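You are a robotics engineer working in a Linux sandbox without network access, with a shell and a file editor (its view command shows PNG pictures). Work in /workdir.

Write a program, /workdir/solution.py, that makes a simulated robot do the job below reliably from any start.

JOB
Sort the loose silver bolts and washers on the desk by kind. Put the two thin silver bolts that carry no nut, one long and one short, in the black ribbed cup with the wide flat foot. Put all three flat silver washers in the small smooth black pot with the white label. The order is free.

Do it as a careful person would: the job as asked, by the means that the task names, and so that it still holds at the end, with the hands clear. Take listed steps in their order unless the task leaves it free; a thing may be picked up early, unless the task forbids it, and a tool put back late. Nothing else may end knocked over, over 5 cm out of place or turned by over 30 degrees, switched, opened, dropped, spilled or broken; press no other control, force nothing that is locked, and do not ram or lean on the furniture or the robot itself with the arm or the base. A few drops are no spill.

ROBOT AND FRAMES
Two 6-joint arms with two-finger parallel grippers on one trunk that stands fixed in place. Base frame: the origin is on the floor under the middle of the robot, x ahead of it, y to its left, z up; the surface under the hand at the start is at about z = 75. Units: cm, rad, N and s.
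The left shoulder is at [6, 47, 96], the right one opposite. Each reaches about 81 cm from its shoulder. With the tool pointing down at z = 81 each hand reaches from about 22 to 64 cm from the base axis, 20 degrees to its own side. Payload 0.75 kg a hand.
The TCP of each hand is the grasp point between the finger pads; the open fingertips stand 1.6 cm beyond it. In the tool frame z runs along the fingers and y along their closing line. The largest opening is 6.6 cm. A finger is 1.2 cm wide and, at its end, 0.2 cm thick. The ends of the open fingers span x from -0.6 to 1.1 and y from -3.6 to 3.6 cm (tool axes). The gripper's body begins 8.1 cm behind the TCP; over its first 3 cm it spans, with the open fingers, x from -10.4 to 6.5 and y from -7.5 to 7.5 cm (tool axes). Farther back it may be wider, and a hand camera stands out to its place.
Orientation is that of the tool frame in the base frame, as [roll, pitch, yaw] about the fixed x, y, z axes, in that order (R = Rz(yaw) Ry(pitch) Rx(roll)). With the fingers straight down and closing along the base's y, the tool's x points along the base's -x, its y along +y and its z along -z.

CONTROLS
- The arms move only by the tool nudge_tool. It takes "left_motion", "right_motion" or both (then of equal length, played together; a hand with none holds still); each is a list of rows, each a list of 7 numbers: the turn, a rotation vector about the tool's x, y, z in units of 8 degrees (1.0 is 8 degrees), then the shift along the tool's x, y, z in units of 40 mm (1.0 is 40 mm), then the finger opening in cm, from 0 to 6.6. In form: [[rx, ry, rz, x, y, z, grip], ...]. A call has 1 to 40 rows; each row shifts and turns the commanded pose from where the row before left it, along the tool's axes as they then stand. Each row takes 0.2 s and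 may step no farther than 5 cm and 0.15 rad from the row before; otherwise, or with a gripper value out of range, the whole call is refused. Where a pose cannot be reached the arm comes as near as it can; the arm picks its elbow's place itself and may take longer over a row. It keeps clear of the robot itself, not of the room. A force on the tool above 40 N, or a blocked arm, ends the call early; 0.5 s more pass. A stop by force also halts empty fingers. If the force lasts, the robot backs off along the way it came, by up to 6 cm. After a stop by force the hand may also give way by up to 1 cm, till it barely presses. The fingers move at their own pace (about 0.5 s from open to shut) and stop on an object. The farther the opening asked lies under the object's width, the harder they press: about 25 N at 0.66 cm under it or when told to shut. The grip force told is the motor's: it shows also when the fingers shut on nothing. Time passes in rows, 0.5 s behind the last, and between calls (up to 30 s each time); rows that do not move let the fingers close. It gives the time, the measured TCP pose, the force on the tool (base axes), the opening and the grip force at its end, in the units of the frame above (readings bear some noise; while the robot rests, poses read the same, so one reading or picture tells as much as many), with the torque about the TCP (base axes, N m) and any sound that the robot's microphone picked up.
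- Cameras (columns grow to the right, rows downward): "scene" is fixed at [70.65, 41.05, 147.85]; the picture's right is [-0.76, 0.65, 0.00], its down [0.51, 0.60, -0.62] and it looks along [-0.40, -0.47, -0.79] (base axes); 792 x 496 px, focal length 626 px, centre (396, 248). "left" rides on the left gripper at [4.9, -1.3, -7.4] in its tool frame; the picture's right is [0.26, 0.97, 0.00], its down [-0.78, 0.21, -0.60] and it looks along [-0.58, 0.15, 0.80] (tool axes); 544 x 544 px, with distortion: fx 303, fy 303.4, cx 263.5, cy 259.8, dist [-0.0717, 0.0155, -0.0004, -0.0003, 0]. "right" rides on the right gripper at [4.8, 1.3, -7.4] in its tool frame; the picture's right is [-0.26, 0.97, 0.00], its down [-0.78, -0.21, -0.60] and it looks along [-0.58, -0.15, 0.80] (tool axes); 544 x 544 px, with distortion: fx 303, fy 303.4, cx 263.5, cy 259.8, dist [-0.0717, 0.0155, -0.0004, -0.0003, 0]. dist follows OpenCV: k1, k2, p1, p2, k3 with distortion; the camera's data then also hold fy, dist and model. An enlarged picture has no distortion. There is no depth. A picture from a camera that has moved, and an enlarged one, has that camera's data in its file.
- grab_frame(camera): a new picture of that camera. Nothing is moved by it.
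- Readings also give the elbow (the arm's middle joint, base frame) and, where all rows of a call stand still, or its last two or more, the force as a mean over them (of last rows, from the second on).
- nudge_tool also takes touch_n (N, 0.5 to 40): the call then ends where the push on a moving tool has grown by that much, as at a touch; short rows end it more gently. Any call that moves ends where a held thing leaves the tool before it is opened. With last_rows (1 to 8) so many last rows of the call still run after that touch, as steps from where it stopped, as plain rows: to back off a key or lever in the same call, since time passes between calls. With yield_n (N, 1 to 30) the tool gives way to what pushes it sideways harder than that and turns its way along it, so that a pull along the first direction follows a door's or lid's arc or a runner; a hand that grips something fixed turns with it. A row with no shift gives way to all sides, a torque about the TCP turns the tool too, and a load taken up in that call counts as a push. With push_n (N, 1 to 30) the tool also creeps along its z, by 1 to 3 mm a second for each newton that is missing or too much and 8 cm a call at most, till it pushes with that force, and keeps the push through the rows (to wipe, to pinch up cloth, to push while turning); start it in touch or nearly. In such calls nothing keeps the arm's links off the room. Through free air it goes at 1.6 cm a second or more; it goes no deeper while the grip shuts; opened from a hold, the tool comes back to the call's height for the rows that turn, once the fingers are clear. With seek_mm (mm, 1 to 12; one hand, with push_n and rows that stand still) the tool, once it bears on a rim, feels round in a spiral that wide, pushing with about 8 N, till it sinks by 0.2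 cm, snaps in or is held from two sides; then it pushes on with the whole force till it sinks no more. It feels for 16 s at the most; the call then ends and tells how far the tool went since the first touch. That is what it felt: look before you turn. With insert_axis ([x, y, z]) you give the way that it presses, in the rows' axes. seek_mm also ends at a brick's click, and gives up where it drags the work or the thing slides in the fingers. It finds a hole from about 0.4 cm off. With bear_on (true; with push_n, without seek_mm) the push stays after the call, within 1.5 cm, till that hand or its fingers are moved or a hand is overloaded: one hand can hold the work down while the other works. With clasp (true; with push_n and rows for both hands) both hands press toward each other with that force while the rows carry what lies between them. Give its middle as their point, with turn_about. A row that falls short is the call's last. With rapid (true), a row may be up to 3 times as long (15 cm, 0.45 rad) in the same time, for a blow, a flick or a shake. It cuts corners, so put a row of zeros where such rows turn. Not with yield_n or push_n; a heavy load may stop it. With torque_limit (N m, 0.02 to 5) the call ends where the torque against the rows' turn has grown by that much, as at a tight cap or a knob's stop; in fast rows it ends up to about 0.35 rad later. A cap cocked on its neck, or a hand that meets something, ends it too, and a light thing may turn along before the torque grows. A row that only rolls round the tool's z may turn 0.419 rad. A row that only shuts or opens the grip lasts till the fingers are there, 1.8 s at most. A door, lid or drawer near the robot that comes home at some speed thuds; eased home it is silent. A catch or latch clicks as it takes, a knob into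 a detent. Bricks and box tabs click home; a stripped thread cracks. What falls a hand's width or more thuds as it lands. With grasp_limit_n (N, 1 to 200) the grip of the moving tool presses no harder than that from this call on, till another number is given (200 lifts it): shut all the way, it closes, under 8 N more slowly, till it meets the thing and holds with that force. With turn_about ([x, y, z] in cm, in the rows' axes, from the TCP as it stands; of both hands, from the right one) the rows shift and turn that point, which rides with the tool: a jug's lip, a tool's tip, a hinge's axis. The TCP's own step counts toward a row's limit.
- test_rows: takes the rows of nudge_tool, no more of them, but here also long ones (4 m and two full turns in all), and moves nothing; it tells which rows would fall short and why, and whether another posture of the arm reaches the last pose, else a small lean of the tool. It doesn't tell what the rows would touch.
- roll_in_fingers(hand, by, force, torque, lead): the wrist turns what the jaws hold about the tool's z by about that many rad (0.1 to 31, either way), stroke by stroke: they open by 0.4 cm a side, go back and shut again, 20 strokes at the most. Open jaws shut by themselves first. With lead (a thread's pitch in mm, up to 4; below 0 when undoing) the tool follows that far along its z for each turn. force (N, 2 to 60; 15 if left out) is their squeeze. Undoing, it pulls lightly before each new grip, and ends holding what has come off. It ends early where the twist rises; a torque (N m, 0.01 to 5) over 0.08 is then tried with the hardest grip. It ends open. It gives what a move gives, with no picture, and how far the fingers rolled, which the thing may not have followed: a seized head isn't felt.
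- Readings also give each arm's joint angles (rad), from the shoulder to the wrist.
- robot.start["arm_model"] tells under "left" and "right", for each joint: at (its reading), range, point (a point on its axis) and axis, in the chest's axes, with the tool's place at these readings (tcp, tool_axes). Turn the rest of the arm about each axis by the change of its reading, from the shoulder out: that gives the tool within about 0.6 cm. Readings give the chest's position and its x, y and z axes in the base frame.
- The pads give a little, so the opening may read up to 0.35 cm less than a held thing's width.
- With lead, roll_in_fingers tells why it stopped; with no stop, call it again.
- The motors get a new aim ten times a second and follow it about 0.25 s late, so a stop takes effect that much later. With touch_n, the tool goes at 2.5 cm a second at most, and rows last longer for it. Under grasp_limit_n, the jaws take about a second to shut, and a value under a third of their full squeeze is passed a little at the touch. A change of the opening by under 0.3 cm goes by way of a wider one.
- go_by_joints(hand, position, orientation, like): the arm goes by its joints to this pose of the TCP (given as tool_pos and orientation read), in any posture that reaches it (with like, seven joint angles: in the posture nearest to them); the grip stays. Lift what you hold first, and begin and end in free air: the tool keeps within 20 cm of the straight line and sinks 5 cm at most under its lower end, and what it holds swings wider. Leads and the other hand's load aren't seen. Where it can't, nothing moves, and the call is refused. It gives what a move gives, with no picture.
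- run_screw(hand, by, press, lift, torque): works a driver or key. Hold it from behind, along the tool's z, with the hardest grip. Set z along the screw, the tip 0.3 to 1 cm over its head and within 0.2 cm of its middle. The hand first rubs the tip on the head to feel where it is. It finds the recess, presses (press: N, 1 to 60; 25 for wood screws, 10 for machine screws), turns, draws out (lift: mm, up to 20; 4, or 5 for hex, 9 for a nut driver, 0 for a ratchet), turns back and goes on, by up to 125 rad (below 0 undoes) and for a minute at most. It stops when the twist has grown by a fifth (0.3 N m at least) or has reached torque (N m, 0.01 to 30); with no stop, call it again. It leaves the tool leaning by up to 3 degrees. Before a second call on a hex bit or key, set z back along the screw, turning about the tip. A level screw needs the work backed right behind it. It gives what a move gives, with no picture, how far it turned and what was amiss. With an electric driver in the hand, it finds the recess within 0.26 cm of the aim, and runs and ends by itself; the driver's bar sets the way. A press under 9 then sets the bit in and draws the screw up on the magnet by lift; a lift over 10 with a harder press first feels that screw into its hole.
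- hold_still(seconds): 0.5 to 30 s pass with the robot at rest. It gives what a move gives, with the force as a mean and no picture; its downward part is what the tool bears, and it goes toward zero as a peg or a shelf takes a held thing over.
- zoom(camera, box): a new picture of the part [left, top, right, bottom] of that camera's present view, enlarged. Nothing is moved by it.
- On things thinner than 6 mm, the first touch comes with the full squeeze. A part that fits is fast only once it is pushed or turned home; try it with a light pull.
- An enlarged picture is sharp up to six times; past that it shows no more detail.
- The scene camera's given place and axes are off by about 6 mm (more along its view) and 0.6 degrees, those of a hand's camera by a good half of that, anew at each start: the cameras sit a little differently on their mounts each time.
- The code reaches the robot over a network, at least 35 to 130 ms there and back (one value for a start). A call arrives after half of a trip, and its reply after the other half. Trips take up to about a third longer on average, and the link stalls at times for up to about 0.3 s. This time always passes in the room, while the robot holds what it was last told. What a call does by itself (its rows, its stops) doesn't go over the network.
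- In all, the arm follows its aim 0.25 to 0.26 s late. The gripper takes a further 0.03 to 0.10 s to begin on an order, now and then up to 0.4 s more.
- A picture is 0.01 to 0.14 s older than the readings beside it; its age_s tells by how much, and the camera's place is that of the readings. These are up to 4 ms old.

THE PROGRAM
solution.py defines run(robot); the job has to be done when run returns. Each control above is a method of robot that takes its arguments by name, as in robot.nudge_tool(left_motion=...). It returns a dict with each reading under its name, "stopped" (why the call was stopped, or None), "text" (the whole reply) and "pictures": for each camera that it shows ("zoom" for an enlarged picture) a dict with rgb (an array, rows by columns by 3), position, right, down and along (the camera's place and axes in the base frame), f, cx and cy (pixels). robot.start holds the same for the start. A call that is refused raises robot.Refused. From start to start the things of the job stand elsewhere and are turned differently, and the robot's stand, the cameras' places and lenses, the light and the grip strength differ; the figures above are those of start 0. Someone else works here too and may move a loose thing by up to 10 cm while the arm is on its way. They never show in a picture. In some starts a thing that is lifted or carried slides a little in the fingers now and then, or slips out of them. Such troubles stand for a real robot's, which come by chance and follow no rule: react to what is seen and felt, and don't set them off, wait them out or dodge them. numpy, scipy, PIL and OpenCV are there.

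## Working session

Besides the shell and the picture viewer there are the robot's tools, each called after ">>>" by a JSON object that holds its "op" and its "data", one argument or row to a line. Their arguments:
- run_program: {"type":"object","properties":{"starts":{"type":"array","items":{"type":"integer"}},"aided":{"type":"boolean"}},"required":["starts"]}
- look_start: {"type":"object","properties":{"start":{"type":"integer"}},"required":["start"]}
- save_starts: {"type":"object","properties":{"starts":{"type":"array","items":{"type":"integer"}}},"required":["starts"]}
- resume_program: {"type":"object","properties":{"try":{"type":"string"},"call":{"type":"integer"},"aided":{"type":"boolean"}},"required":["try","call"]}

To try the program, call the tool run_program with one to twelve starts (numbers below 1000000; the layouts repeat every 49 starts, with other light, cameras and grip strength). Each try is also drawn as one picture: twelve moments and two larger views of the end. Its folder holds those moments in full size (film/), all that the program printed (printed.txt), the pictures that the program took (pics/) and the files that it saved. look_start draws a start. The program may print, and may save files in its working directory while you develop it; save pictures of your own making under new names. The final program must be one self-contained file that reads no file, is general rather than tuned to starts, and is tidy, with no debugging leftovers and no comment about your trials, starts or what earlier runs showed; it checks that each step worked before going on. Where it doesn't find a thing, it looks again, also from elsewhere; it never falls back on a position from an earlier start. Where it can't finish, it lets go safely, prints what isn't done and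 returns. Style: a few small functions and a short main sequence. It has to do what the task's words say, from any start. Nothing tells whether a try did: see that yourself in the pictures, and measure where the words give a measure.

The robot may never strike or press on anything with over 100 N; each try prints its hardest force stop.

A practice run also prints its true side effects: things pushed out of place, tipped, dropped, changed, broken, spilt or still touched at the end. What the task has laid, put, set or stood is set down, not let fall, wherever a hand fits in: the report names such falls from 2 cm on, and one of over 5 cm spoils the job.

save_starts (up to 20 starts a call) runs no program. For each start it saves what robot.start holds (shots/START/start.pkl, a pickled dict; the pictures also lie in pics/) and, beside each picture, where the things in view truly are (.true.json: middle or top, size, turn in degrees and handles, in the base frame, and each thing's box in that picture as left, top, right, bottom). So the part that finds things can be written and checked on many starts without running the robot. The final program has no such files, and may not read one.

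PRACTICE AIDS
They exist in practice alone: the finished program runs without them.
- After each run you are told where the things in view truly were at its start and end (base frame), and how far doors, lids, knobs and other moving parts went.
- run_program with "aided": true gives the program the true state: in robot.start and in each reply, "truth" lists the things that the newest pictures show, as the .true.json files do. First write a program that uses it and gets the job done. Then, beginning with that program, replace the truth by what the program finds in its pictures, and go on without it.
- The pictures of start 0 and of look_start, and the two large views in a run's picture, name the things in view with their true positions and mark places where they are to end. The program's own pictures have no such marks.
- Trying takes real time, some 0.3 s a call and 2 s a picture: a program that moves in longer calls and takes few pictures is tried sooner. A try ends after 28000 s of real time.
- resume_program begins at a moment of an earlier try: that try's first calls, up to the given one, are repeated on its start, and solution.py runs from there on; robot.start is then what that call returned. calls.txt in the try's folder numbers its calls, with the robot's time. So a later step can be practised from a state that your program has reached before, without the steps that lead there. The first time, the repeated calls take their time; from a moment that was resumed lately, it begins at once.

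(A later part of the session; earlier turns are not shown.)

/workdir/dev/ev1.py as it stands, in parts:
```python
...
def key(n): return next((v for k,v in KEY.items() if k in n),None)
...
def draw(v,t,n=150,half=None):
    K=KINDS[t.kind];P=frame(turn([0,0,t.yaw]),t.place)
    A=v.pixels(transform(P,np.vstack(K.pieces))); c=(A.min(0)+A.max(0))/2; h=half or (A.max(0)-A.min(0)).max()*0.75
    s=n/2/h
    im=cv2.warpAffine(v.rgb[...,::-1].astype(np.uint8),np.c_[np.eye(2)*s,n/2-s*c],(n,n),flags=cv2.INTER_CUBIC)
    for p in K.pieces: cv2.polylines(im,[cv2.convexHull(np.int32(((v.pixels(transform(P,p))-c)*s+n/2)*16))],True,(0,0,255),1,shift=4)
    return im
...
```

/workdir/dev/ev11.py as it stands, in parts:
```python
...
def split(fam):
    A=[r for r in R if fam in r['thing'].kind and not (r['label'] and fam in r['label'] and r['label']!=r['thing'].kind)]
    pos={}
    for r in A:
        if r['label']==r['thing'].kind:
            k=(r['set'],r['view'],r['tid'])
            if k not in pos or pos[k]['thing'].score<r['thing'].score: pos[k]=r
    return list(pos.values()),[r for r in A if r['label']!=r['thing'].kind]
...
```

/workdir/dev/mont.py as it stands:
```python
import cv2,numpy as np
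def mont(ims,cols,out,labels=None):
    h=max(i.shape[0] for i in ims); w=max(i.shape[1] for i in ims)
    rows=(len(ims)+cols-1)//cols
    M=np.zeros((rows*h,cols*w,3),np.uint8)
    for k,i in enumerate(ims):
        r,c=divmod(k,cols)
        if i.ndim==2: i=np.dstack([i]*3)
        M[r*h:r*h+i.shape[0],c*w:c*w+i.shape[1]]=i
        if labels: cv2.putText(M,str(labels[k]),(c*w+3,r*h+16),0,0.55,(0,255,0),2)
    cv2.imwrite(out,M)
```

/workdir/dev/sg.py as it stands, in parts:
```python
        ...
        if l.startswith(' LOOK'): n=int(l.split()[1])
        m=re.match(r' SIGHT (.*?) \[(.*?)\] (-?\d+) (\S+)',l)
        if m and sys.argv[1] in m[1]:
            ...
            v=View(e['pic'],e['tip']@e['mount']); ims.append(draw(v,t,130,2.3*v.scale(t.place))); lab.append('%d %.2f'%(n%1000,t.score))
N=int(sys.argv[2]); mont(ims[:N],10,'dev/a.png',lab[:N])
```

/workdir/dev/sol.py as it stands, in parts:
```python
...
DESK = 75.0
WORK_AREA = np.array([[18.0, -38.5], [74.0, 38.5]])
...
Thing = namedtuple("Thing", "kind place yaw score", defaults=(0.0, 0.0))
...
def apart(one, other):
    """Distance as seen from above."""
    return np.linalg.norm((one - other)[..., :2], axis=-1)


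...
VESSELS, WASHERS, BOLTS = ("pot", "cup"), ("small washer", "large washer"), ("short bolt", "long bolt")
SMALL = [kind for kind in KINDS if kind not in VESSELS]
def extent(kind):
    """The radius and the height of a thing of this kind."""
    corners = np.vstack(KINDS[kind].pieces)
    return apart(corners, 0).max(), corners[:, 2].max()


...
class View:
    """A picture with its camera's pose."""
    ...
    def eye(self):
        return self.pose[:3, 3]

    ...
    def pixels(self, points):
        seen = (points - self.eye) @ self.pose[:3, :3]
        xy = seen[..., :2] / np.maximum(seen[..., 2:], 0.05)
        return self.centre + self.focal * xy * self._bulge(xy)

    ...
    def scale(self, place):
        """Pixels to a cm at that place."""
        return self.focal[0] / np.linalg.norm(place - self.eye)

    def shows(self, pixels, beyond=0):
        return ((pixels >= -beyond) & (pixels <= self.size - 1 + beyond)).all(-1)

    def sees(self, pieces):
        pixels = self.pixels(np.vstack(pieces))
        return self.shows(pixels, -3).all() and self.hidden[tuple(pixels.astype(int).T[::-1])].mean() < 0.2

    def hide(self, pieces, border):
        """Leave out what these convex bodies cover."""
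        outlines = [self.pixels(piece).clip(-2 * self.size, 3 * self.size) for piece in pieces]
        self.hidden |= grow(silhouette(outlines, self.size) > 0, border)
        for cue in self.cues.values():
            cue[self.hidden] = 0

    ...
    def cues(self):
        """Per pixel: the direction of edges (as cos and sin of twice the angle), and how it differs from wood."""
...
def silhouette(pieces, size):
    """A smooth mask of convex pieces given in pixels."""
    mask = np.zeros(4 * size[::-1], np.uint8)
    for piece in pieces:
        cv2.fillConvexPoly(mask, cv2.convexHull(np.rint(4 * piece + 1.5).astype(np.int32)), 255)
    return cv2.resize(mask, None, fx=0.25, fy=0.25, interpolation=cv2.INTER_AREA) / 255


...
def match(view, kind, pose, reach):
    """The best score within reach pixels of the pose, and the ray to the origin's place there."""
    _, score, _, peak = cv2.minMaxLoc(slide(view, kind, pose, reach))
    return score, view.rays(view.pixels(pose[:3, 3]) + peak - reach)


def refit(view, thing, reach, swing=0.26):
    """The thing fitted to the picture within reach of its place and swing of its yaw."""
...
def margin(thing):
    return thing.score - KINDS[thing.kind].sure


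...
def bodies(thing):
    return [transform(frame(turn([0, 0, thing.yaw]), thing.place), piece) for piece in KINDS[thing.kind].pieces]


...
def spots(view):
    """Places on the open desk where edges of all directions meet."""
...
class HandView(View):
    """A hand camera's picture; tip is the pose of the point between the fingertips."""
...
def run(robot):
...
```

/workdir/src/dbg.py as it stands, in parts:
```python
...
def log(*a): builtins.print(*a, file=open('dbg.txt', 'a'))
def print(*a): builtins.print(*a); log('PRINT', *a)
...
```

>>> {"op": "run_program", "data": {
  "starts": [51,17,159,200,203,165,204,147,153,198,214,215],
  "aided": true
}}

```text
start 51: the program ran to its end; ended at 247 s after 122 calls; force stops 0; side effects: none; picture: runs/022_start51/film.png
truly, at the start (base frame, cm): long six-millimetre bolt middle [41.8, 11.2, 75.4], turned 10.0 degrees; ribbed end cap middle [49.1, 4.2, 76.2], turned 176.0 degrees; short six-millimetre bolt middle [22.5, 7.6, 75.4], turned -128.0 degrees; eight-millimetre washer middle [21.6, 2.5, 75.1], turned -142.0 degrees; small black pot middle [42.9, -19.1, 76.7], turned 109.0 degrees; six-millimetre washer middle [32.2, -1.0, 75.1], turned -102.0 degrees; six-millimetre washer middle [36.5, -11.8, 75.1], turned -96.0 degrees; yellow bolt middle [46.5, -29.0, 76.8], turned -78.0 degrees; yellow nut middle [46.5, -29.0, 76.4], turned -78.0 degrees; big silver bolt middle [50.0, -35.0, 77.1], turned -78.0 degrees; big silver nut middle [50.0, -35.0, 76.5], turned -78.0 degrees; medium spanner middle [58.0, -22.0, 75.4], turned -28.0 degrees; green circuit board middle [58.0, -45.0, 76.0], turned -82.0 degrees; vented controller lid middle [50.9, 27.8, 78.4], turned -61.0 degrees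; cross screwdriver middle [72.0, -20.0, 76.5], turned -90.0 degrees; black controller box middle [51.6, 28.1, 76.6], turned -69.0 degrees
truly, at the end (base frame, cm): long six-millimetre bolt middle [41.8, 11.2, 75.4], turned 10.0 degrees; ribbed end cap middle [49.1, 4.2, 76.2], turned 176.0 degrees; short six-millimetre bolt middle [22.5, 7.6, 75.4], turned -128.0 degrees; eight-millimetre washer middle [21.6, 2.5, 75.1], turned -142.0 degrees; small black pot middle [42.9, -19.1, 76.7], turned 109.0 degrees; six-millimetre washer middle [32.2, -1.0, 75.1], turned -102.0 degrees; six-millimetre washer middle [36.5, -11.8, 75.1], turned -96.0 degrees; yellow bolt middle [46.5, -29.0, 76.8], turned -78.0 degrees; yellow nut middle [46.5, -29.0, 76.4], turned -78.0 degrees; vented controller lid middle [50.9, 27.8, 78.4], turned -61.0 degrees
truly, parts that move: controller power button slides from 0 (shut) to 2 (open) mm: -0 at the start, -0 to -0 on the way, -0 at the end; touch pad slides from 0 (shut) to 1 (open) mm: -0 at the start, -0 to -0 on the way, -0 at the end; left key slides from 0 (shut) to 1 (open) mm: -0 at the start, -0 to -0 on the way, -0 at the end

start 17: the program ran to its end; ended at 262 s after 84 calls; force stops 0; side effects: none; picture: runs/022_start17/film.png
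truly, at the start (base frame, cm): long six-millimetre bolt middle [37.7, 9.8, 75.4], turned -99.0 degrees; ribbed end cap middle [44.4, 7.5, 76.2], turned 112.0 degrees; short six-millimetre bolt middle [32.6, 1.7, 75.4], turned -23.0 degrees; eight-millimetre washer middle [32.2, -3.5, 75.1], turned -106.0 degrees; small black pot middle [47.9, -3.7, 76.7], turned -114.0 degrees; six-millimetre washer middle [31.2, -16.8, 75.1], turned 107.0 degrees; six-millimetre washer middle [41.8, -25.3, 75.1], turned 143.0 degrees; yellow bolt middle [46.5, -29.0, 76.8], turned -78.0 degrees; yellow nut middle [46.5, -29.0, 76.4], turned -78.0 degrees; vented controller lid middle [50.9, 27.8, 78.4], turned -61.0 degrees; black controller box middle [51.6, 28.1, 76.6], turned -69.0 degrees; big silver bolt middle [50.0, -35.0, 77.1], turned -78.0 degrees; big silver nut middle [50.0, -35.0, 76.5], turned -78.0 degrees; medium spanner middle [58.0, -22.0, 75.4], turned -28.0 degrees; green circuit board middle [58.0, -45.0, 76.0], turned -82.0 degrees
truly, at the end (base frame, cm): long six-millimetre bolt middle [37.7, 9.8, 75.4], turned -99.0 degrees; ribbed end cap middle [44.4, 7.5, 76.2], turned 112.0 degrees; short six-millimetre bolt middle [32.6, 1.7, 75.4], turned -23.0 degrees; eight-millimetre washer middle [32.2, -3.5, 75.1], turned -106.0 degrees; small black pot middle [47.9, -3.7, 76.7], turned -114.0 degrees; six-millimetre washer middle [31.2, -16.8, 75.1], turned 107.0 degrees; six-millimetre washer middle [41.8, -25.3, 75.1], turned 143.0 degrees; yellow bolt middle [46.5, -29.0, 76.8], turned -78.0 degrees; yellow nut middle [46.5, -29.0, 76.4], turned -78.0 degrees; vented controller lid middle [50.9, 27.8, 78.4], turned -61.0 degrees
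truly, parts that move: controller power button slides from 0 (shut) to 2 (open) mm: -0 at the start, -0 to -0 on the way, -0 at the end; down key slides from 0 (shut) to 1 (open) mm: -0 at the start, -0 to -0 on the way, -0 at the end; touch pad slides from 0 (shut) to 1 (open) mm: -0 at the start, -0 to -0 on the way, -0 at the end; left key slides from 0 (shut) to 1 (open) mm: -0 at the start, -0 to -0 on the way, -0 at the end

start 159: the program ran to its end; ended at 248 s after 84 calls; force stops 0; side effects: none; picture: runs/022_start159/film.png
truly, at the start (base frame, cm): long six-millimetre bolt middle [38.8, 16.0, 75.4], turned -7.0 degrees; ribbed end cap middle [61.4, 13.4, 76.2], turned -24.0 degrees; short six-millimetre bolt middle [23.3, 11.4, 75.4], turned -82.0 degrees; eight-millimetre washer middle [30.5, 6.8, 75.1], turned 43.0 degrees; small black pot middle [47.7, 3.0, 76.7], turned -134.0 degrees; six-millimetre washer middle [31.5, -10.3, 75.1], turned 144.0 degrees; six-millimetre washer middle [42.6, -16.6, 75.1], turned -122.0 degrees; yellow bolt middle [51.5, -19.0, 76.8], turned -78.0 degrees; yellow nut middle [51.5, -19.0, 76.4], turned -78.0 degrees; big silver bolt middle [55.0, -25.0, 77.1], turned -78.0 degrees; big silver nut middle [55.0, -25.0, 76.5], turned -78.0 degrees; medium spanner middle [63.0, -12.0, 75.4], turned -28.0 degrees; green circuit board middle [63.0, -35.0, 76.0], turned -82.0 degrees; cross screwdriver middle [77.0, -10.0, 76.5], turned -90.0 degrees; soldering iron middle [64.4, -46.5, 79.3], turned -90.0 degrees
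truly, at the end (base frame, cm): long six-millimetre bolt middle [38.8, 16.0, 75.4], turned -7.0 degrees; ribbed end cap middle [61.4, 13.4, 76.2], turned -24.0 degrees; short six-millimetre bolt middle [23.3, 11.4, 75.4], turned -82.0 degrees; eight-millimetre washer middle [30.5, 6.8, 75.1], turned 43.0 degrees; small black pot middle [47.7, 3.0, 76.7], turned -134.0 degrees; six-millimetre washer middle [31.5, -10.3, 75.1], turned 144.0 degrees; six-millimetre washer middle [42.6, -16.6, 75.1], turned -122.0 degrees; yellow bolt middle [51.5, -19.0, 76.8], turned -78.0 degrees; yellow nut middle [51.5, -19.0, 76.4], turned -78.0 degrees
truly, parts that move: controller power button slides from 0 (shut) to 2 (open) mm: -0 at the start, -0 to -0 on the way, -0 at the end; touch pad slides from 0 (shut) to 1 (open) mm: -0 at the start, -0 to -0 on the way, -0 at the end

start 200: the program ran to its end; ended at 260 s after 83 calls; force stops 0; side effects: none; picture: runs/022_start200/film.png
truly, at the start (base frame, cm): long six-millimetre bolt middle [35.2, 27.3, 75.4], turned -157.0 degrees; ribbed end cap middle [57.1, 14.8, 76.2], turned -20.0 degrees; short six-millimetre bolt middle [27.6, 10.1, 75.4], turned 133.0 degrees; eight-millimetre washer middle [32.8, 4.1, 75.1], turned 57.0 degrees; small black pot middle [48.2, -17.6, 76.7], turned 153.0 degrees; six-millimetre washer middle [27.0, -11.8, 75.1], turned -15.0 degrees; six-millimetre washer middle [34.3, -19.3, 75.1], turned -155.0 degrees; yellow bolt middle [51.5, -24.0, 76.8], turned -78.0 degrees; yellow nut middle [51.5, -24.0, 76.4], turned -78.0 degrees; big silver bolt middle [55.0, -30.0, 77.1], turned -78.0 degrees; big silver nut middle [55.0, -30.0, 76.5], turned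 -78.0 degrees; vented controller lid middle [55.9, 32.8, 78.4], turned -61.0 degrees; medium spanner middle [63.0, -17.0, 75.4], turned -28.0 degrees
truly, at the end (base frame, cm): long six-millimetre bolt middle [35.2, 27.3, 75.4], turned -157.0 degrees; ribbed end cap middle [57.1, 14.8, 76.2], turned -20.0 degrees; short six-millimetre bolt middle [27.6, 10.1, 75.4], turned 133.0 degrees; eight-millimetre washer middle [32.8, 4.1, 75.1], turned 57.0 degrees; small black pot middle [48.2, -17.6, 76.7], turned 153.0 degrees; six-millimetre washer middle [27.0, -11.8, 75.1], turned -15.0 degrees; six-millimetre washer middle [34.3, -19.3, 75.1], turned -155.0 degrees; yellow bolt middle [51.5, -24.0, 76.8], turned -78.0 degrees; yellow nut middle [51.5, -24.0, 76.4], turned -78.0 degrees
truly, parts that move: controller power button slides from 0 (shut) to 2 (open) mm: -0 at the start, -0 to -0 on the way, -0 at the end; touch pad slides from 0 (shut) to 1 (open) mm: -0 at the start, -0 to -0 on the way, -0 at the end

start 203: the program ran to its end; ended at 240 s after 74 calls; force stops 0; side effects: none; picture: runs/022_start203/film.png
truly, at the start (base frame, cm): long six-millimetre bolt middle [36.2, 17.8, 75.4], turned 55.0 degrees; ribbed end cap middle [49.0, 1.3, 76.2], turned 48.0 degrees; short six-millimetre bolt middle [32.9, 12.2, 75.4], turned 26.0 degrees; eight-millimetre washer middle [24.9, 1.2, 75.1], turned 160.0 degrees; small black pot middle [47.6, -17.1, 76.7], turned -25.0 degrees; six-millimetre washer middle [28.1, -19.0, 75.1], turned -113.0 degrees; six-millimetre washer middle [42.3, -24.2, 75.1], turned 128.0 degrees; vented controller lid middle [55.9, 27.8, 78.4], turned -61.0 degrees; black controller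 box middle [56.6, 28.1, 76.6], turned -69.0 degrees; yellow bolt middle [51.5, -29.0, 76.8], turned -78.0 degrees; yellow nut middle [51.5, -29.0, 76.4], turned -78.0 degrees; short five-millimetre bolt middle [50.2, 49.1, 75.3], turned -50.0 degrees; big silver bolt middle [55.0, -35.0, 77.1], turned -78.0 degrees; big silver nut middle [55.0, -35.0, 76.5], turned -78.0 degrees
truly, at the end (base frame, cm): long six-millimetre bolt middle [36.2, 17.8, 75.4], turned 55.0 degrees; ribbed end cap middle [49.0, 1.3, 76.2], turned 48.0 degrees; short six-millimetre bolt middle [32.9, 12.2, 75.4], turned 26.0 degrees; eight-millimetre washer middle [24.9, 1.2, 75.1], turned 160.0 degrees; small black pot middle [52.2, -11.8, 76.7], turned -23.0 degrees; six-millimetre washer middle [28.1, -19.0, 75.1], turned -113.0 degrees; six-millimetre washer middle [42.3, -24.2, 75.1], turned 128.0 degrees
truly, parts that move: controller power button slides from 0 (shut) to 2 (open) mm: -0 at the start, -0 to -0 on the way, -0 at the end

start 165: the program ran to its end; ended at 256 s after 70 calls; force stops 0; side effects: none; picture: runs/022_start165/film.png
truly, at the start (base frame, cm): long six-millimetre bolt middle [42.0, 15.0, 75.4], turned 59.0 degrees; ribbed end cap middle [51.4, -1.9, 76.2], turned -161.0 degrees; short six-millimetre bolt middle [25.5, 6.8, 75.4], turned -15.0 degrees; eight-millimetre washer middle [27.8, -3.8, 75.1], turned -65.0 degrees; small black pot middle [51.8, -14.4, 76.7], turned 156.0 degrees; six-millimetre washer middle [33.2, -10.5, 75.1], turned -172.0 degrees; six-millimetre washer middle [36.4, -21.1, 75.1], turned -133.0 degrees; yellow bolt middle [51.5, -34.0, 76.8], turned -78.0 degrees; yellow nut middle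 [51.5, -34.0, 76.4], turned -78.0 degrees; vented controller lid middle [55.9, 22.8, 78.4], turned -61.0 degrees; medium spanner middle [63.0, -27.0, 75.4], turned -28.0 degrees; black controller box middle [56.6, 23.1, 76.6], turned -69.0 degrees
truly, at the end (base frame, cm): long six-millimetre bolt middle [42.0, 15.0, 75.4], turned 59.0 degrees; ribbed end cap middle [51.4, -1.9, 76.2], turned -161.0 degrees; short six-millimetre bolt middle [25.5, 6.8, 75.4], turned -15.0 degrees; eight-millimetre washer middle [27.8, -3.8, 75.1], turned -65.0 degrees; small black pot middle [51.8, -14.4, 76.7], turned 156.0 degrees; six-millimetre washer middle [33.2, -10.5, 75.1], turned -172.0 degrees; six-millimetre washer middle [36.4, -21.1, 75.1], turned -133.0 degrees; big silver bolt middle [55.0, -40.0, 77.1], turned -78.0 degrees; big silver nut middle [55.0, -40.0, 76.5], turned -78.0 degrees; yellow bolt middle [51.5, -34.0, 76.8], turned -78.0 degrees; yellow nut middle [51.5, -34.0, 76.4], turned -78.0 degrees; soldering iron middle [64.4, -61.5, 79.3], turned -90.0 degrees; green circuit board middle [63.0, -50.0, 76.0], turned -82.0 degrees; soldering iron cord middle [58.1, -70.1, 75.7]; soldering iron rest middle [65.0, -61.5, 77.8], turned -90.0 degrees
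truly, parts that move: controller power button slides from 0 (shut) to 2 (open) mm: -0 at the start, -0 to -0 on the way, -0 at the end; touch pad slides from 0 (shut) to 1 (open) mm: -0 at the start, -0 to -0 on the way, -0 at the end

start 204: the program ran to its end; ended at 272 s after 80 calls; force stops 0; side effects: none; picture: runs/022_start204/film.png
truly, at the start (base frame, cm): long six-millimetre bolt middle [40.0, 25.5, 75.4], turned 147.0 degrees; ribbed end cap middle [59.5, 18.8, 76.2], turned 19.0 degrees; short six-millimetre bolt middle [32.5, 15.0, 75.4], turned -89.0 degrees; eight-millimetre washer middle [36.0, 3.7, 75.1], turned 9.0 degrees; small black pot middle [52.3, 4.0, 76.7], turned 105.0 degrees; six-millimetre washer middle [28.5, -8.2, 75.1], turned -59.0 degrees; six-millimetre washer middle [44.2, -21.2, 75.1], turned 67.0 degrees; yellow bolt middle [56.5, -24.0, 76.8], turned -78.0 degrees; yellow nut middle [56.5, -24.0, 76.4], turned -78.0 degrees; big silver bolt middle [60.0, -30.0, 77.1], turned -78.0 degrees; big silver nut middle [60.0, -30.0, 76.5], turned -78.0 degrees; medium spanner middle [68.0, -17.0, 75.4], turned -28.0 degrees; vented controller lid middle [60.9, 32.8, 78.4], turned -61.0 degrees; controller power button middle [57.8, 36.0, 76.8], slid to -0.0 (shut 0.0, open 0.2)
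truly, at the end (base frame, cm): long six-millimetre bolt middle [40.0, 25.5, 75.4], turned 147.0 degrees; ribbed end cap middle [59.5, 18.8, 76.2], turned 19.0 degrees; short six-millimetre bolt middle [32.5, 15.0, 75.4], turned -89.0 degrees; eight-millimetre washer middle [36.0, 3.7, 75.1], turned 9.0 degrees; small black pot middle [52.3, 4.0, 76.7], turned 105.0 degrees; six-millimetre washer middle [28.5, -8.2, 75.1], turned -59.0 degrees; six-millimetre washer middle [44.2, -21.2, 75.1], turned 67.0 degrees
truly, parts that move: controller power button slides from 0 (shut) to 2 (open) mm: -0 at the start, -0 to -0 on the way, -0 at the end

start 147: the program ran to its end; ended at 249 s after 77 calls; force stops 0; side effects: none; picture: runs/022_start147/film.png
truly, at the start (base frame, cm): long six-millimetre bolt middle [48.3, 20.4, 75.4], turned -21.0 degrees; ribbed end cap middle [55.7, 18.9, 76.2], turned 1.0 degrees; short six-millimetre bolt middle [45.1, 8.9, 75.4], turned -104.0 degrees; eight-millimetre washer middle [45.1, 1.3, 75.1], turned 113.0 degrees; small black pot middle [54.8, -7.6, 76.7], turned -94.0 degrees; six-millimetre washer middle [44.4, -4.2, 75.1], turned 124.0 degrees; six-millimetre washer middle [48.1, -22.2, 75.1], turned 108.0 degrees; yellow bolt middle [56.5, -24.0, 76.8], turned -78.0 degrees; yellow nut middle [56.5, -24.0, 76.4], turned -78.0 degrees; big silver bolt middle [60.0, -30.0, 77.1], turned -78.0 degrees; big silver nut middle [60.0, -30.0, 76.5], turned -78.0 degrees; vented controller lid middle [60.9, 32.8, 78.4], turned -61.0 degrees; medium spanner middle [68.0, -17.0, 75.4], turned -28.0 degrees
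truly, at the end (base frame, cm): long six-millimetre bolt middle [48.3, 20.4, 75.4], turned -21.0 degrees; ribbed end cap middle [55.7, 18.9, 76.2], turned 1.0 degrees; short six-millimetre bolt middle [45.1, 8.9, 75.4], turned -104.0 degrees; eight-millimetre washer middle [45.1, 1.3, 75.1], turned 113.0 degrees; small black pot middle [54.8, -7.6, 76.7], turned -94.0 degrees; six-millimetre washer middle [44.4, -4.2, 75.1], turned 124.0 degrees; six-millimetre washer middle [48.1, -22.2, 75.1], turned 108.0 degrees
truly, parts that move: touch pad slides from 0 (shut) to 1 (open) mm: -0 at the start, -0 to -0 on the way, -0 at the end

start 153: the program ran to its end; ended at 231 s after 73 calls; force stops 0; side effects: none; picture: runs/022_start153/film.png
truly, at the start (base frame, cm): long six-millimetre bolt middle [40.2, 17.8, 75.4], turned 136.0 degrees; ribbed end cap middle [54.4, 15.0, 76.2], turned -85.0 degrees; short six-millimetre bolt middle [23.9, 6.3, 75.4], turned -48.0 degrees; eight-millimetre washer middle [24.3, -0.6, 75.1], turned -25.0 degrees; small black pot middle [56.2, -10.1, 76.7], turned -164.0 degrees; six-millimetre washer middle [34.9, -8.5, 75.1], turned 102.0 degrees; six-millimetre washer middle [42.2, -18.4, 75.1], turned -122.0 degrees; vented controller lid middle [55.9, 27.8, 78.4], turned -61.0 degrees; yellow bolt middle [51.5, -29.0, 76.8], turned -78.0 degrees; yellow nut middle [51.5, -29.0, 76.4], turned -78.0 degrees; black controller box middle [56.6, 28.1, 76.6], turned -69.0 degrees; big silver bolt middle [55.0, -35.0, 77.1], turned -78.0 degrees; big silver nut middle [55.0, -35.0, 76.5], turned -78.0 degrees
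truly, at the end (base frame, cm): long six-millimetre bolt middle [40.2, 17.8, 75.4], turned 136.0 degrees; ribbed end cap middle [54.4, 15.0, 76.2], turned -85.0 degrees; short six-millimetre bolt middle [23.9, 6.3, 75.4], turned -48.0 degrees; eight-millimetre washer middle [24.3, -0.6, 75.1], turned -25.0 degrees; small black pot middle [56.2, -10.1, 76.7], turned -164.0 degrees; six-millimetre washer middle [34.9, -8.5, 75.1], turned 102.0 degrees; six-millimetre washer middle [42.2, -18.4, 75.1], turned -122.0 degrees
truly, parts that move: controller power button slides from 0 (shut) to 2 (open) mm: -0 at the start, -0 to -0 on the way, -0 at the end; touch pad slides from 0 (shut) to 1 (open) mm: -0 at the start, -0 to -0 on the way, -0 at the end

start 198: the program ran to its end; ended at 267 s after 128 calls; force stops 0; side effects: none; picture: runs/022_start198/film.png
truly, at the start (base frame, cm): long six-millimetre bolt middle [41.8, 11.2, 75.4], turned 10.0 degrees; ribbed end cap middle [49.1, 4.2, 76.2], turned 176.0 degrees; short six-millimetre bolt middle [22.5, 7.6, 75.4], turned -128.0 degrees; eight-millimetre washer middle [21.6, 2.5, 75.1], turned -142.0 degrees; small black pot middle [42.9, -19.1, 76.7], turned 109.0 degrees; six-millimetre washer middle [32.2, -1.0, 75.1], turned -102.0 degrees; six-millimetre washer middle [36.5, -11.8, 75.1], turned -96.0 degrees; yellow bolt middle [46.5, -29.0, 76.8], turned -78.0 degrees; yellow nut middle [46.5, -29.0, 76.4], turned -78.0 degrees; big silver bolt middle [50.0, -35.0, 77.1], turned -78.0 degrees; big silver nut middle [50.0, -35.0, 76.5], turned -78.0 degrees; medium spanner middle [58.0, -22.0, 75.4], turned -28.0 degrees; vented controller lid middle [50.9, 27.8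, 78.4], turned -61.0 degrees; black controller box middle [51.6, 28.1, 76.6], turned -69.0 degrees
truly, at the end (base frame, cm): long six-millimetre bolt middle [41.8, 11.2, 75.4], turned 10.0 degrees; ribbed end cap middle [49.1, 4.2, 76.2], turned 176.0 degrees; short six-millimetre bolt middle [22.5, 7.6, 75.4], turned -128.0 degrees; eight-millimetre washer middle [21.6, 2.5, 75.1], turned -142.0 degrees; small black pot middle [42.9, -19.1, 76.7], turned 109.0 degrees; six-millimetre washer middle [32.2, -1.0, 75.1], turned -102.0 degrees; six-millimetre washer middle [36.5, -11.8, 75.1], turned -96.0 degrees; yellow bolt middle [46.5, -29.0, 76.8], turned -78.0 degrees; yellow nut middle [46.5, -29.0, 76.4], turned -78.0 degrees; vented controller lid middle [50.9, 27.8, 78.4], turned -61.0 degrees
truly, parts that move: controller power button slides from 0 (shut) to 2 (open) mm: -0 at the start, -0 to -0 on the way, -0 at the end; touch pad slides from 0 (shut) to 1 (open) mm: -0 at the start, -0 to -0 on the way, -0 at the end; left key slides from 0 (shut) to 1 (open) mm: -0 at the start, -0 to -0 on the way, -0 at the end

start 214: the program ran to its end; ended at 238 s after 72 calls; force stops 0; side effects: none; picture: runs/022_start214/film.png
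truly, at the start (base frame, cm): long six-millimetre bolt middle [42.0, 15.0, 75.4], turned 59.0 degrees; ribbed end cap middle [51.4, -1.9, 76.2], turned -161.0 degrees; short six-millimetre bolt middle [25.5, 6.8, 75.4], turned -15.0 degrees; eight-millimetre washer middle [27.8, -3.8, 75.1], turned -65.0 degrees; small black pot middle [51.8, -14.4, 76.7], turned 155.0 degrees; six-millimetre washer middle [33.2, -10.5, 75.1], turned -173.0 degrees; six-millimetre washer middle [36.4, -21.1, 75.1], turned -133.0 degrees; yellow bolt middle [51.5, -34.0, 76.8], turned -78.0 degrees; yellow nut middle [51.5, -34.0, 76.4], turned -78.0 degrees; big silver bolt middle [55.0, -40.0, 77.1], turned -78.0 degrees; big silver nut middle [55.0, -40.0, 76.5], turned -78.0 degrees; vented controller lid middle [55.9, 22.8, 78.4], turned -61.0 degrees; medium spanner middle [63.0, -27.0, 75.4], turned -28.0 degrees; black controller box middle [56.6, 23.1, 76.6], turned -69.0 degrees; green circuit board middle [63.0, -50.0, 76.0], turned -82.0 degrees
truly, at the end (base frame, cm): long six-millimetre bolt middle [42.0, 15.0, 75.4], turned 59.0 degrees; ribbed end cap middle [51.4, -1.9, 76.2], turned -161.0 degrees; short six-millimetre bolt middle [25.5, 6.8, 75.4], turned -15.0 degrees; eight-millimetre washer middle [27.8, -3.8, 75.1], turned -65.0 degrees; small black pot middle [51.8, -14.4, 76.7], turned 155.0 degrees; six-millimetre washer middle [33.2, -10.5, 75.1], turned -173.0 degrees; six-millimetre washer middle [36.4, -21.1, 75.1], turned -133.0 degrees
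truly, parts that move: controller power button slides from 0 (shut) to 2 (open) mm: -0 at the start, -0 to -0 on the way, -0 at the end

start 215: the program ran to its end; ended at 250 s after 78 calls; force stops 0; side effects: none; picture: runs/022_start215/film.png
truly, at the start (base frame, cm): long six-millimetre bolt middle [36.7, 18.4, 75.4], turned 103.0 degrees; ribbed end cap middle [43.9, 15.1, 76.2], turned 85.0 degrees; short six-millimetre bolt middle [34.5, -1.3, 75.4], turned 65.0 degrees; eight-millimetre washer middle [32.4, -4.8, 75.1], turned -92.0 degrees; small black pot middle [45.1, -9.3, 76.7], turned 81.0 degrees; six-millimetre washer middle [27.1, -11.2, 75.1], turned 40.0 degrees; six-millimetre washer middle [41.2, -25.8, 75.1], turned -51.0 degrees; vented controller lid middle [50.9, 27.8, 78.4], turned -61.0 degrees; black controller box middle [51.6, 28.1, 76.6], turned -69.0 degrees; yellow bolt middle [46.5, -29.0, 76.8], turned -78.0 degrees; yellow nut middle [46.5, -29.0, 76.4], turned -78.0 degrees; big silver bolt middle [50.0, -35.0, 77.1], turned -78.0 degrees; big silver nut middle [50.0, -35.0, 76.5], turned -78.0 degrees; medium spanner middle [58.0, -22.0, 75.4], turned -28.0 degrees
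truly, at the end (base frame, cm): long six-millimetre bolt middle [36.7, 18.4, 75.4], turned 103.0 degrees; ribbed end cap middle [43.9, 15.1, 76.2], turned 85.0 degrees; short six-millimetre bolt middle [34.5, -1.3, 75.4], turned 65.0 degrees; eight-millimetre washer middle [32.4, -4.8, 75.1], turned -92.0 degrees; small black pot middle [45.1, -9.3, 76.7], turned 81.0 degrees; six-millimetre washer middle [27.1, -11.2, 75.1], turned 40.0 degrees; six-millimetre washer middle [41.2, -25.8, 75.1], turned -51.0 degrees; yellow bolt middle [46.5, -29.0, 76.8], turned -78.0 degrees; yellow nut middle [46.5, -29.0, 76.4], turned -78.0 degrees; vented controller lid middle [50.9, 27.8, 78.4], turned -61.0 degrees; black controller box middle [51.6, 28.1, 76.6], turned -69.0 degrees
truly, parts that move: controller power button slides from 0 (shut) to 2 (open) mm: -0 at the start, -0 to -0 on the way, -0 at the end; touch pad slides from 0 (shut) to 1 (open) mm: -0 at the start, -0 to -0 on the way, -0 at the end
```

```bash
cd /workdir && cat dev/ev1.py | head -40; for r in runs/022_*; do echo "== $r"; grep -E "SURVEY|^   [a-z]" $r/dbg.txt | sed -E 's/ +/ /g; s/ 75\. ?\]/]/; s/\[ /[/' | awk '/SURVEY/{printf "\n  S:"; next} !/ (cup|pot) /{printf "%s;", $0}' | sed -E 's/(small|large) washer/\1W/g; s/([0-9]+)\.[0-9]+ +(-?[0-9]+)\.[0-9]* *\]/\1,\2]/g'; echo; done
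```

```text
import sys,pickle,glob,time
from sol import *
from mont import mont
np.set_printoptions(precision=2,suppress=True,linewidth=200)
KEY={'long six':'long bolt','short six':'short bolt','eight-millimetre washer':'large washer','six-millimetre washer':'small washer','pot':'pot','yellow bolt':'thin post','big silver bolt':'thick post','cap':'cup'}
def key(n): return next((v for k,v in KEY.items() if k in n),None)
PARTS=list(KINDS)[:4]
def nms(f,r=1.5):
    out=[]
    for t in sorted(f,key=lambda t:-t.score):
        if all(np.linalg.norm(t.place-o.place)>r for o in out): out.append(t)
    return out
def draw(v,t,n=150,half=None):
    K=KINDS[t.kind];P=frame(turn([0,0,t.yaw]),t.place)
    A=v.pixels(transform(P,np.vstack(K.pieces))); c=(A.min(0)+A.max(0))/2; h=half or (A.max(0)-A.min(0)).max()*0.75
    s=n/2/h
    im=cv2.warpAffine(v.rgb[...,::-1].astype(np.uint8),np.c_[np.eye(2)*s,n/2-s*c],(n,n),flags=cv2.INTER_CUBIC)
    for p in K.pieces: cv2.polylines(im,[cv2.convexHull(np.int32(((v.pixels(transform(P,p))-c)*s+n/2)*16))],True,(0,0,255),1,shift=4)
    return im
if __name__=='__main__':
    ims=[];lab=[]
    for run in sorted(glob.glob('runs/00[34]*'))[int(sys.argv[1])::2]:
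        L=pickle.load(open(f'{run}/log.pkl','rb')); T=L[2]['truth']; t0=time.time()
        f=[]
        for e in L:
            if e['tag']=='tile': f+=find_small(View(e['pic']))
        v=View(L[2]['pic']); n=len(f); f=nms(f)+[find_vessel(v,k) for k in VESSELS]
        good=[];bad=[]
        for t in f:
            m=min(T,key=lambda q:np.linalg.norm(q['centre'][:2]-t.place[:2])-(key(q['name'])==t.kind)); d=np.linalg.norm(m['centre'][:2]-t.place[:2])
            nm=''.join(w[0] for w in t.kind.split())
            if d<3 and key(m['name'])==t.kind: good.append('%s %.2f'%(nm,t.score)+(' (%d)'%((np.degrees(t.yaw)-m['yaw']+90)%360-90) if 'bolt' in t.kind else ''))
            else: bad.append('%s %.2f %s'%(nm,t.score,t.place[:2].round()))
        print(run[5:],'%.0fs'%(time.time()-t0),n,len(good),', '.join(good),'\n      BAD',', '.join(sorted(bad,key=lambda s:-float(s.split()[1]))[:5]))
== runs/022_start147

  S: largeW [44,1] 0 0.87 ; smallW [47,-22] 0 0.85 ; smallW [43,-4] 0 0.83 ; short bolt [44,9] -105 0.75 ; long bolt [47,20] -20 0.74;
  S: thin post [55,-23] 0 1.00 ; thick post [59,-30] 0 0.86 ; smallW [43,-3] 0 0.82 ; short bolt [44,9] -99 0.75 ; long bolt [47,20] -19 0.71 ; spanner ring [60,-13] 0 0.64 ; largeW [44,1] 0 0.63 ; smallW [47,-22] 0 0.62 ; short bolt [61,28] 123 0.47;
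== runs/022_start153

  S: smallW [41,-18] 0 0.88 ; smallW [34,-8] 0 0.88 ; thin post [51,-29] 0 0.85 ; thick post [54,-34] 0 0.82 ; long bolt [39,17] 135 0.81 ; largeW [23,-0] 0 0.73 ; spanner ring [55,-18] 0 0.68 ; long bolt [23,6] 149 0.57;
  S: smallW [41,-18] 0 0.94 ; smallW [34,-8] 0 0.92 ; thin post [50,-29] 0 0.89 ; thick post [54,-34] 0 0.74 ; long bolt [39,17] 137 0.74 ; short bolt [23,6] -49 0.71 ; spanner ring [55,-18] 0 0.69 ; largeW [23,-0] 0 0.65;
== runs/022_start159

  S: smallW [42,-15] 0 0.88 ; smallW [30,-9] 0 0.86 ; thin post [51,-18] 0 0.85 ; largeW [29,7] 0 0.72 ; thick post [54,-24] 0 0.71 ; long bolt [38,16] -181 0.65 ; short bolt [22,12] 122 0.56 ; short bolt [57,-9] -39 0.47;
  S: thin post [51,-18] 0 1.01 ; smallW [42,-15] 0 0.95 ; smallW [30,-9] 0 0.90 ; thick post [54,-24] 0 0.89 ; largeW [29,7] 0 0.81 ; long bolt [37,17] -4 0.77 ; spanner ring [55,-7] 0 0.73 ; short bolt [68,-15] 164 0.49;
== runs/022_start165

  S: thin post [51,-34] 0 0.96 ; largeW [27,-5] 0 0.86 ; smallW [36,-22] 0 0.84 ; smallW [32,-11] 0 0.82 ; long bolt [41,13] 60 0.73 ; short bolt [25,5] -14 0.71 ; spanner ring [56,-24] 0 0.56;
  S: smallW [32,-11] 0 0.93 ; smallW [36,-22] 0 0.87 ; long bolt [41,13] 67 0.71 ; largeW [27,-5] 0 0.70 ; thin post [56,-24] 0 0.62 ; short bolt [25,5] -4 0.53;
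== runs/022_start17

  S: largeW [31,-4] 0 0.89 ; smallW [41,-25] 0 0.89 ; smallW [30,-17] 0 0.89 ; thick post [49,-34] 0 0.83 ; thin post [46,-28] 0 0.76 ; long bolt [37,9] -99 0.72 ; short bolt [32,1] -20 0.70 ; spanner ring [50,-18] 0 0.66;
  S: long bolt [37. 9.34] -98 0.94 ; thin post [46,-29] 0 0.92 ; smallW [30,-17] 0 0.90 ; largeW [31,-4] 0 0.77 ; short bolt [31,1] -24 0.75 ; smallW [41,-25] 0 0.71 ; thin post [50,-18] 0 0.69 ; thick post [49,-35] 0 0.67 ; long bolt [72,-21] -96 0.53 ; long bolt [71,-26] -90 0.49 ; long bolt [63,-23] 162 0.48;
== runs/022_start198

  S: smallW [31,-1] 0 0.93 ; smallW [36,-12] 0 0.93 ; largeW [21,1] 0 0.85 ; thin post [46,-29] 0 0.81 ; thick post [49,-35] 0 0.80 ; long bolt [41,10] 10 0.71 ; spanner ring [50,-19] 0 0.60 ; short bolt [22,7] -120 0.54;
  S: smallW [36,-12] 0 0.97 ; thin post [46,-29] 0 0.93 ; largeW [21,1] 0 0.89 ; smallW [31,-1] 0 0.83 ; long bolt [41,10] 10 0.77 ; spanner ring [51,-18] 0 0.74 ; short bolt [22,6] -127 0.59 ; thin post [41,-32] 0 0.58 ; short bolt [51,-36] -20 0.58 ; long bolt [72,-21] -84 0.52 ; long bolt [71,-27] 80 0.45;
== runs/022_start200

  S: thin post [52,-24] 0 0.88 ; largeW [34,3] 0 0.83 ; smallW [28,-12] 0 0.82 ; smallW [36,-19] 0 0.81 ; thick post [56,-30] 0 0.73 ; short bolt [29,9] 132 0.69 ; long bolt [37,26] -156 0.69;
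  S: smallW [35,-19] 0 0.93 ; thin post [52,-24] 0 0.93 ; short bolt [58,-30] -176 0.84 ; smallW [28,-12] 0 0.84 ; largeW [34,3] 0 0.78 ; short bolt [29,9] 134 0.74 ; long bolt [37,26] 13 0.70 ; thick post [56,-29] 0 0.68 ; spanner ring [57,-13] 0 0.62 ; short bolt [69,-21] -183 0.47 ; short bolt [55,27] 123 0.46;
== runs/022_start203

  S: smallW [41,-24] 0 0.96 ; smallW [27,-19] 0 0.91 ; largeW [24,0] 0 0.91 ; thin post [51,-29] 0 0.84 ; long bolt [35,17] 55 0.80 ; thick post [54,-35] 0 0.73 ; short bolt [32,11] 25 0.68;
  S: smallW [41,-25] 0 0.90 ; thin post [50,-29] 0 0.90 ; short bolt [32,11] 31 0.81 ; long bolt [35,17] 56 0.73 ; smallW [27,-19] 0 0.71 ; thick post [54,-35] 0 0.71 ; thin post [55,-19] 0 0.70 ; largeW [24,0] 0 0.70;
== runs/022_start204

  S: thin post [56,-25] 0 0.86 ; smallW [44,-22] 0 0.82 ; thick post [60,-31] 0 0.82 ; largeW [35,2] 0 0.81 ; smallW [27,-9] 0 0.75 ; long bolt [39,25] 149 0.69 ; short bolt [31,14] -89 0.63;
  S: thin post [56,-25] 0 0.97 ; smallW [44,-23] 0 0.96 ; short bolt [31,14] -88 0.91 ; thick post [60,-31] 0 0.88 ; thin post [51,-29] 0 0.79 ; smallW [27,-9] 0 0.78 ; largeW [35,2] 0 0.71 ; spanner ring [61,-14] 0 0.69 ; long bolt [39,25] 149 0.68 ; thin post [37,-28] 0 0.60;
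== runs/022_start214

  S: largeW [28,-3] 0 0.90 ; smallW [34,-10] 0 0.87 ; smallW [37,-20] 0 0.86 ; short bolt [26,6] -14 0.80 ; long bolt [42,15] 62 0.76;
  S: smallW [33,-10] 0 0.94 ; smallW [37,-20] 0 0.89 ; thin post [51,-32] 0 0.80 ; long bolt [42,15] 62 0.65 ; thin post [56,-22] 0 0.65 ; largeW [28,-3] 0 0.56 ; short bolt [26,6] 164 0.48;
== runs/022_start215

  S: smallW [40,-26] 0 0.90 ; largeW [31,-5] 0 0.84 ; thick post [48,-35] 0 0.81 ; smallW [26,-12] 0 0.81 ; thin post [45,-29] 0 0.77 ; long bolt [35,17] 104 0.72 ; short bolt [33,-2] 66 0.63;
  S: thin post [45,-29] 0 0.93 ; smallW [40,-26] 0 0.85 ; largeW [31,-5] 0 0.79 ; long bolt [35,17] 98 0.78 ; short bolt [33,-2] 62 0.74 ; thick post [48,-35] 0 0.72 ; thin post [50,-19] 0 0.67 ; long bolt [71,-22] -80 0.59;
== runs/022_start51

  S: smallW [32,-0] 0 0.92 ; smallW [36,-11] 0 0.91 ; thin post [46,-28] 0 0.80 ; long bolt [42,11] 10 0.72 ; thick post [50,-34] 0 0.69 ; largeW [21,2] 0 0.59;
  S: smallW [36,-11] 0 0.93 ; thin post [46,-28] 0 0.86 ; smallW [32,-0] 0 0.76 ; long bolt [41,11] 5 0.74 ; spanner ring [51,-17] 0 0.69 ; largeW [21,2] 0 0.69 ; long bolt [72,-20] -81 0.58 ; long bolt [71,-27] 76 0.50 ; short bolt [22,7] -129 0.46;
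```

```bash
cd /workdir && cat > dev/d22.py <<'E'
from ev1 import *
import re
def load(run):
    L=pickle.load(open(f'{run}/log.pkl','rb'))
    whole=next(e for e in L if e['cam']=='scene' and not e['box'])
    tiles=[View(e['pic']) for e in L if e['cam']=='scene' and e['box']]
    looks=[e for e in L if e.get('tag')=='look']
    hv=lambda e: HandView(e['pic'],e['tip'],e['mount'],e['width'])
    T={}
    for e in L:
        for t in e['truth'] or []: T[t['name']+str(np.round(np.array(t['centre'])/3))]=t
    T=list(T.values())
    # place of the truth in the scene camera's frame, by the pixel of its box
    w=View(whole['pic'])
    found=[]
    for l in open(run+'/dbg.txt'):
        m=re.match(r'   (.*?) \[(.*?)\] (-?\d+) (\S+)',l)
        if m: found.append(Thing(m[1],np.array(m[2].split(),float),np.radians(int(m[3])),float(m[4])))
    offs=[f.place[:2]-t['centre'][:2] for f in found for t in T if key(t['name'])==f.kind and 'washer' in f.kind and apart(f.place,np.array(t['centre']))<2.5]
    off=np.median(offs,0)
    for t in T: t['place']=np.r_[t['centre'][:2]+off,DESK]
    return dict(whole=w,tiles=tiles,hand=[hv(e) for e in looks if 'cand' not in e],close=[(hv(e),Thing(*e['cand'])) for e in looks if 'cand' in e],T=T,found=found,ves=[f for f in found if f.kind in VESSELS][:2])
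def cut(v,place,n=130,cm=3):
    c=v.pixels(place); s=n/2/(cm*v.scale(place))
    return cv2.warpAffine(v.rgb[...,::-1].astype(np.uint8),np.c_[np.eye(2)*s,n/2-s*c],(n,n),flags=cv2.INTER_CUBIC)
if __name__=='__main__':
    ims=[];lab=[]
    for s in sys.argv[2:]:
        D=load(f'runs/022_start{s}'); t=next(t for t in D['T'] if key(t['name'])==sys.argv[1]); k=0
        for tag,V in (('s',D['tiles']),('h',D['hand']),('c',[v for v,c in D['close'] if apart(c.place,t['place'])<2])):
            for i,v in enumerate(V):
                if v.shows(v.pixels(t['place'])) and v.scale(t['place'])>9 and k<9:
                    f=refit(v,Thing(sys.argv[1],t['place']),1.5,np.pi); k+=1
                    ims.append(draw(v,f,140,3*v.scale(f.place))); lab.append('%s%d %.2f %d'%(tag,i,f.score,v.scale(f.place)))
        while len(ims)%9: ims.append(np.zeros((140,140,3),np.uint8)); lab.append(s)
    mont(ims,9,'dev/a.png',lab)
E
OMP_NUM_THREADS=1 python3 dev/d22.py "short bolt" 51 159 198 165 214 153
```

```text
(no output)
```

View /workdir/dev/a.png

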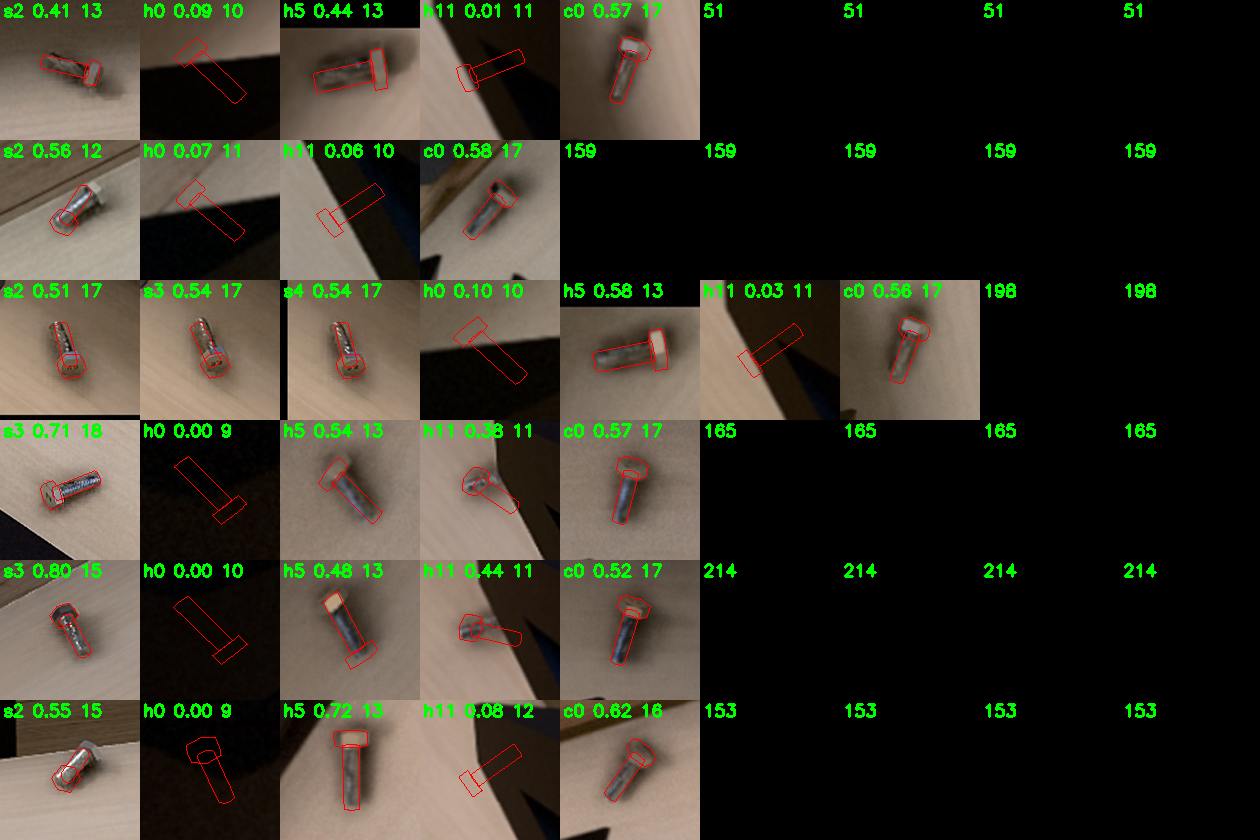

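```bash
cd /workdir && cat > dev/e22.py <<'E'
from d22 import *
import sol
def trail(view,thing):
    body=silhouette([view.pixels(p) for p in bodies(thing)],view.size)>0.5
    _,labels=cv2.connectedComponents(np.uint8(view.cues['busy']>0)|body)
    blob=np.isin(labels,labels[body])
    away=cv2.distanceTransform(np.uint8(~body),cv2.DIST_L2,3)
    return away[blob].max()/view.scale(thing.place) if body.any() else 99
def label(D,t):
    m=min(D['T'],key=lambda q:apart(q['place'],t.place)-0.3*(key(q['name'])==t.kind)); d=apart(m['place'],t.place)
    k=key(m['name'])
    if k in PARTS and d<1.5: return k
    return '~'+m['name']
def work(run):
    sol.WORK_AREA[:]=[[18,-50],[78,56]]
    D=load(run); out=[]
    V=[('s',v) for v in D['tiles']]+[('h',v) for v in D['hand']]+[('c',v) for v,c in D['close']]
    for _,v in V:
        for ves in D['ves']: v.hide(bodies(ves),4)
    for i,(tag,v) in enumerate(V):
        for p in spots(v):
            fits=[refit(v,Thing(k,p),0.9+0.6*max(extent(k)),np.pi) for k in SMALL]
            f=max(fits[:4],key=lambda f:f.score)
            if margin(f)<-0.12 or not v.sees(bodies(f)): continue
            oth=[]
            for j,(tg,w) in enumerate(V):
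                if j!=i and w.sees(bodies(f)) and w.scale(f.place)>6:
                    px=w.pixels(np.vstack(bodies(f))).astype(int)
                    oth.append((tg,j,refit(w,f,0.3,0.1).score,w.scale(f.place),w.cues['dark'][px[:,1],px[:,0]].mean()))
            out.append(dict(run=run[14:],tag=tag,i=i,f=tuple(f),fits=[tuple(x) for x in fits],lab=label(D,f),trail=trail(v,f),oth=oth,scale=v.scale(f.place),im=draw(v,f,110,3*v.scale(f.place))))
    print(run,len(out),flush=True)
    return out
if __name__=='__main__':
    from multiprocessing import Pool
    cv2.setNumThreads(1)
    R=sum(Pool(2).map(work,sorted(glob.glob('runs/022_*')),1),[])
    pickle.dump(R,open('dev/e22.pkl','wb'))
E
time OMP_NUM_THREADS=1 python3 dev/e22.py
```

```text
runs/022_start153 60
runs/022_start147 58
runs/022_start165 72
runs/022_start159 71
runs/022_start17 68
runs/022_start198 77
runs/022_start203 62
runs/022_start200 68
runs/022_start214 55
runs/022_start204 65
runs/022_start51 59
runs/022_start215 43
real	9m16.310s
user	17m43.879s
sys	0m1.654s
```

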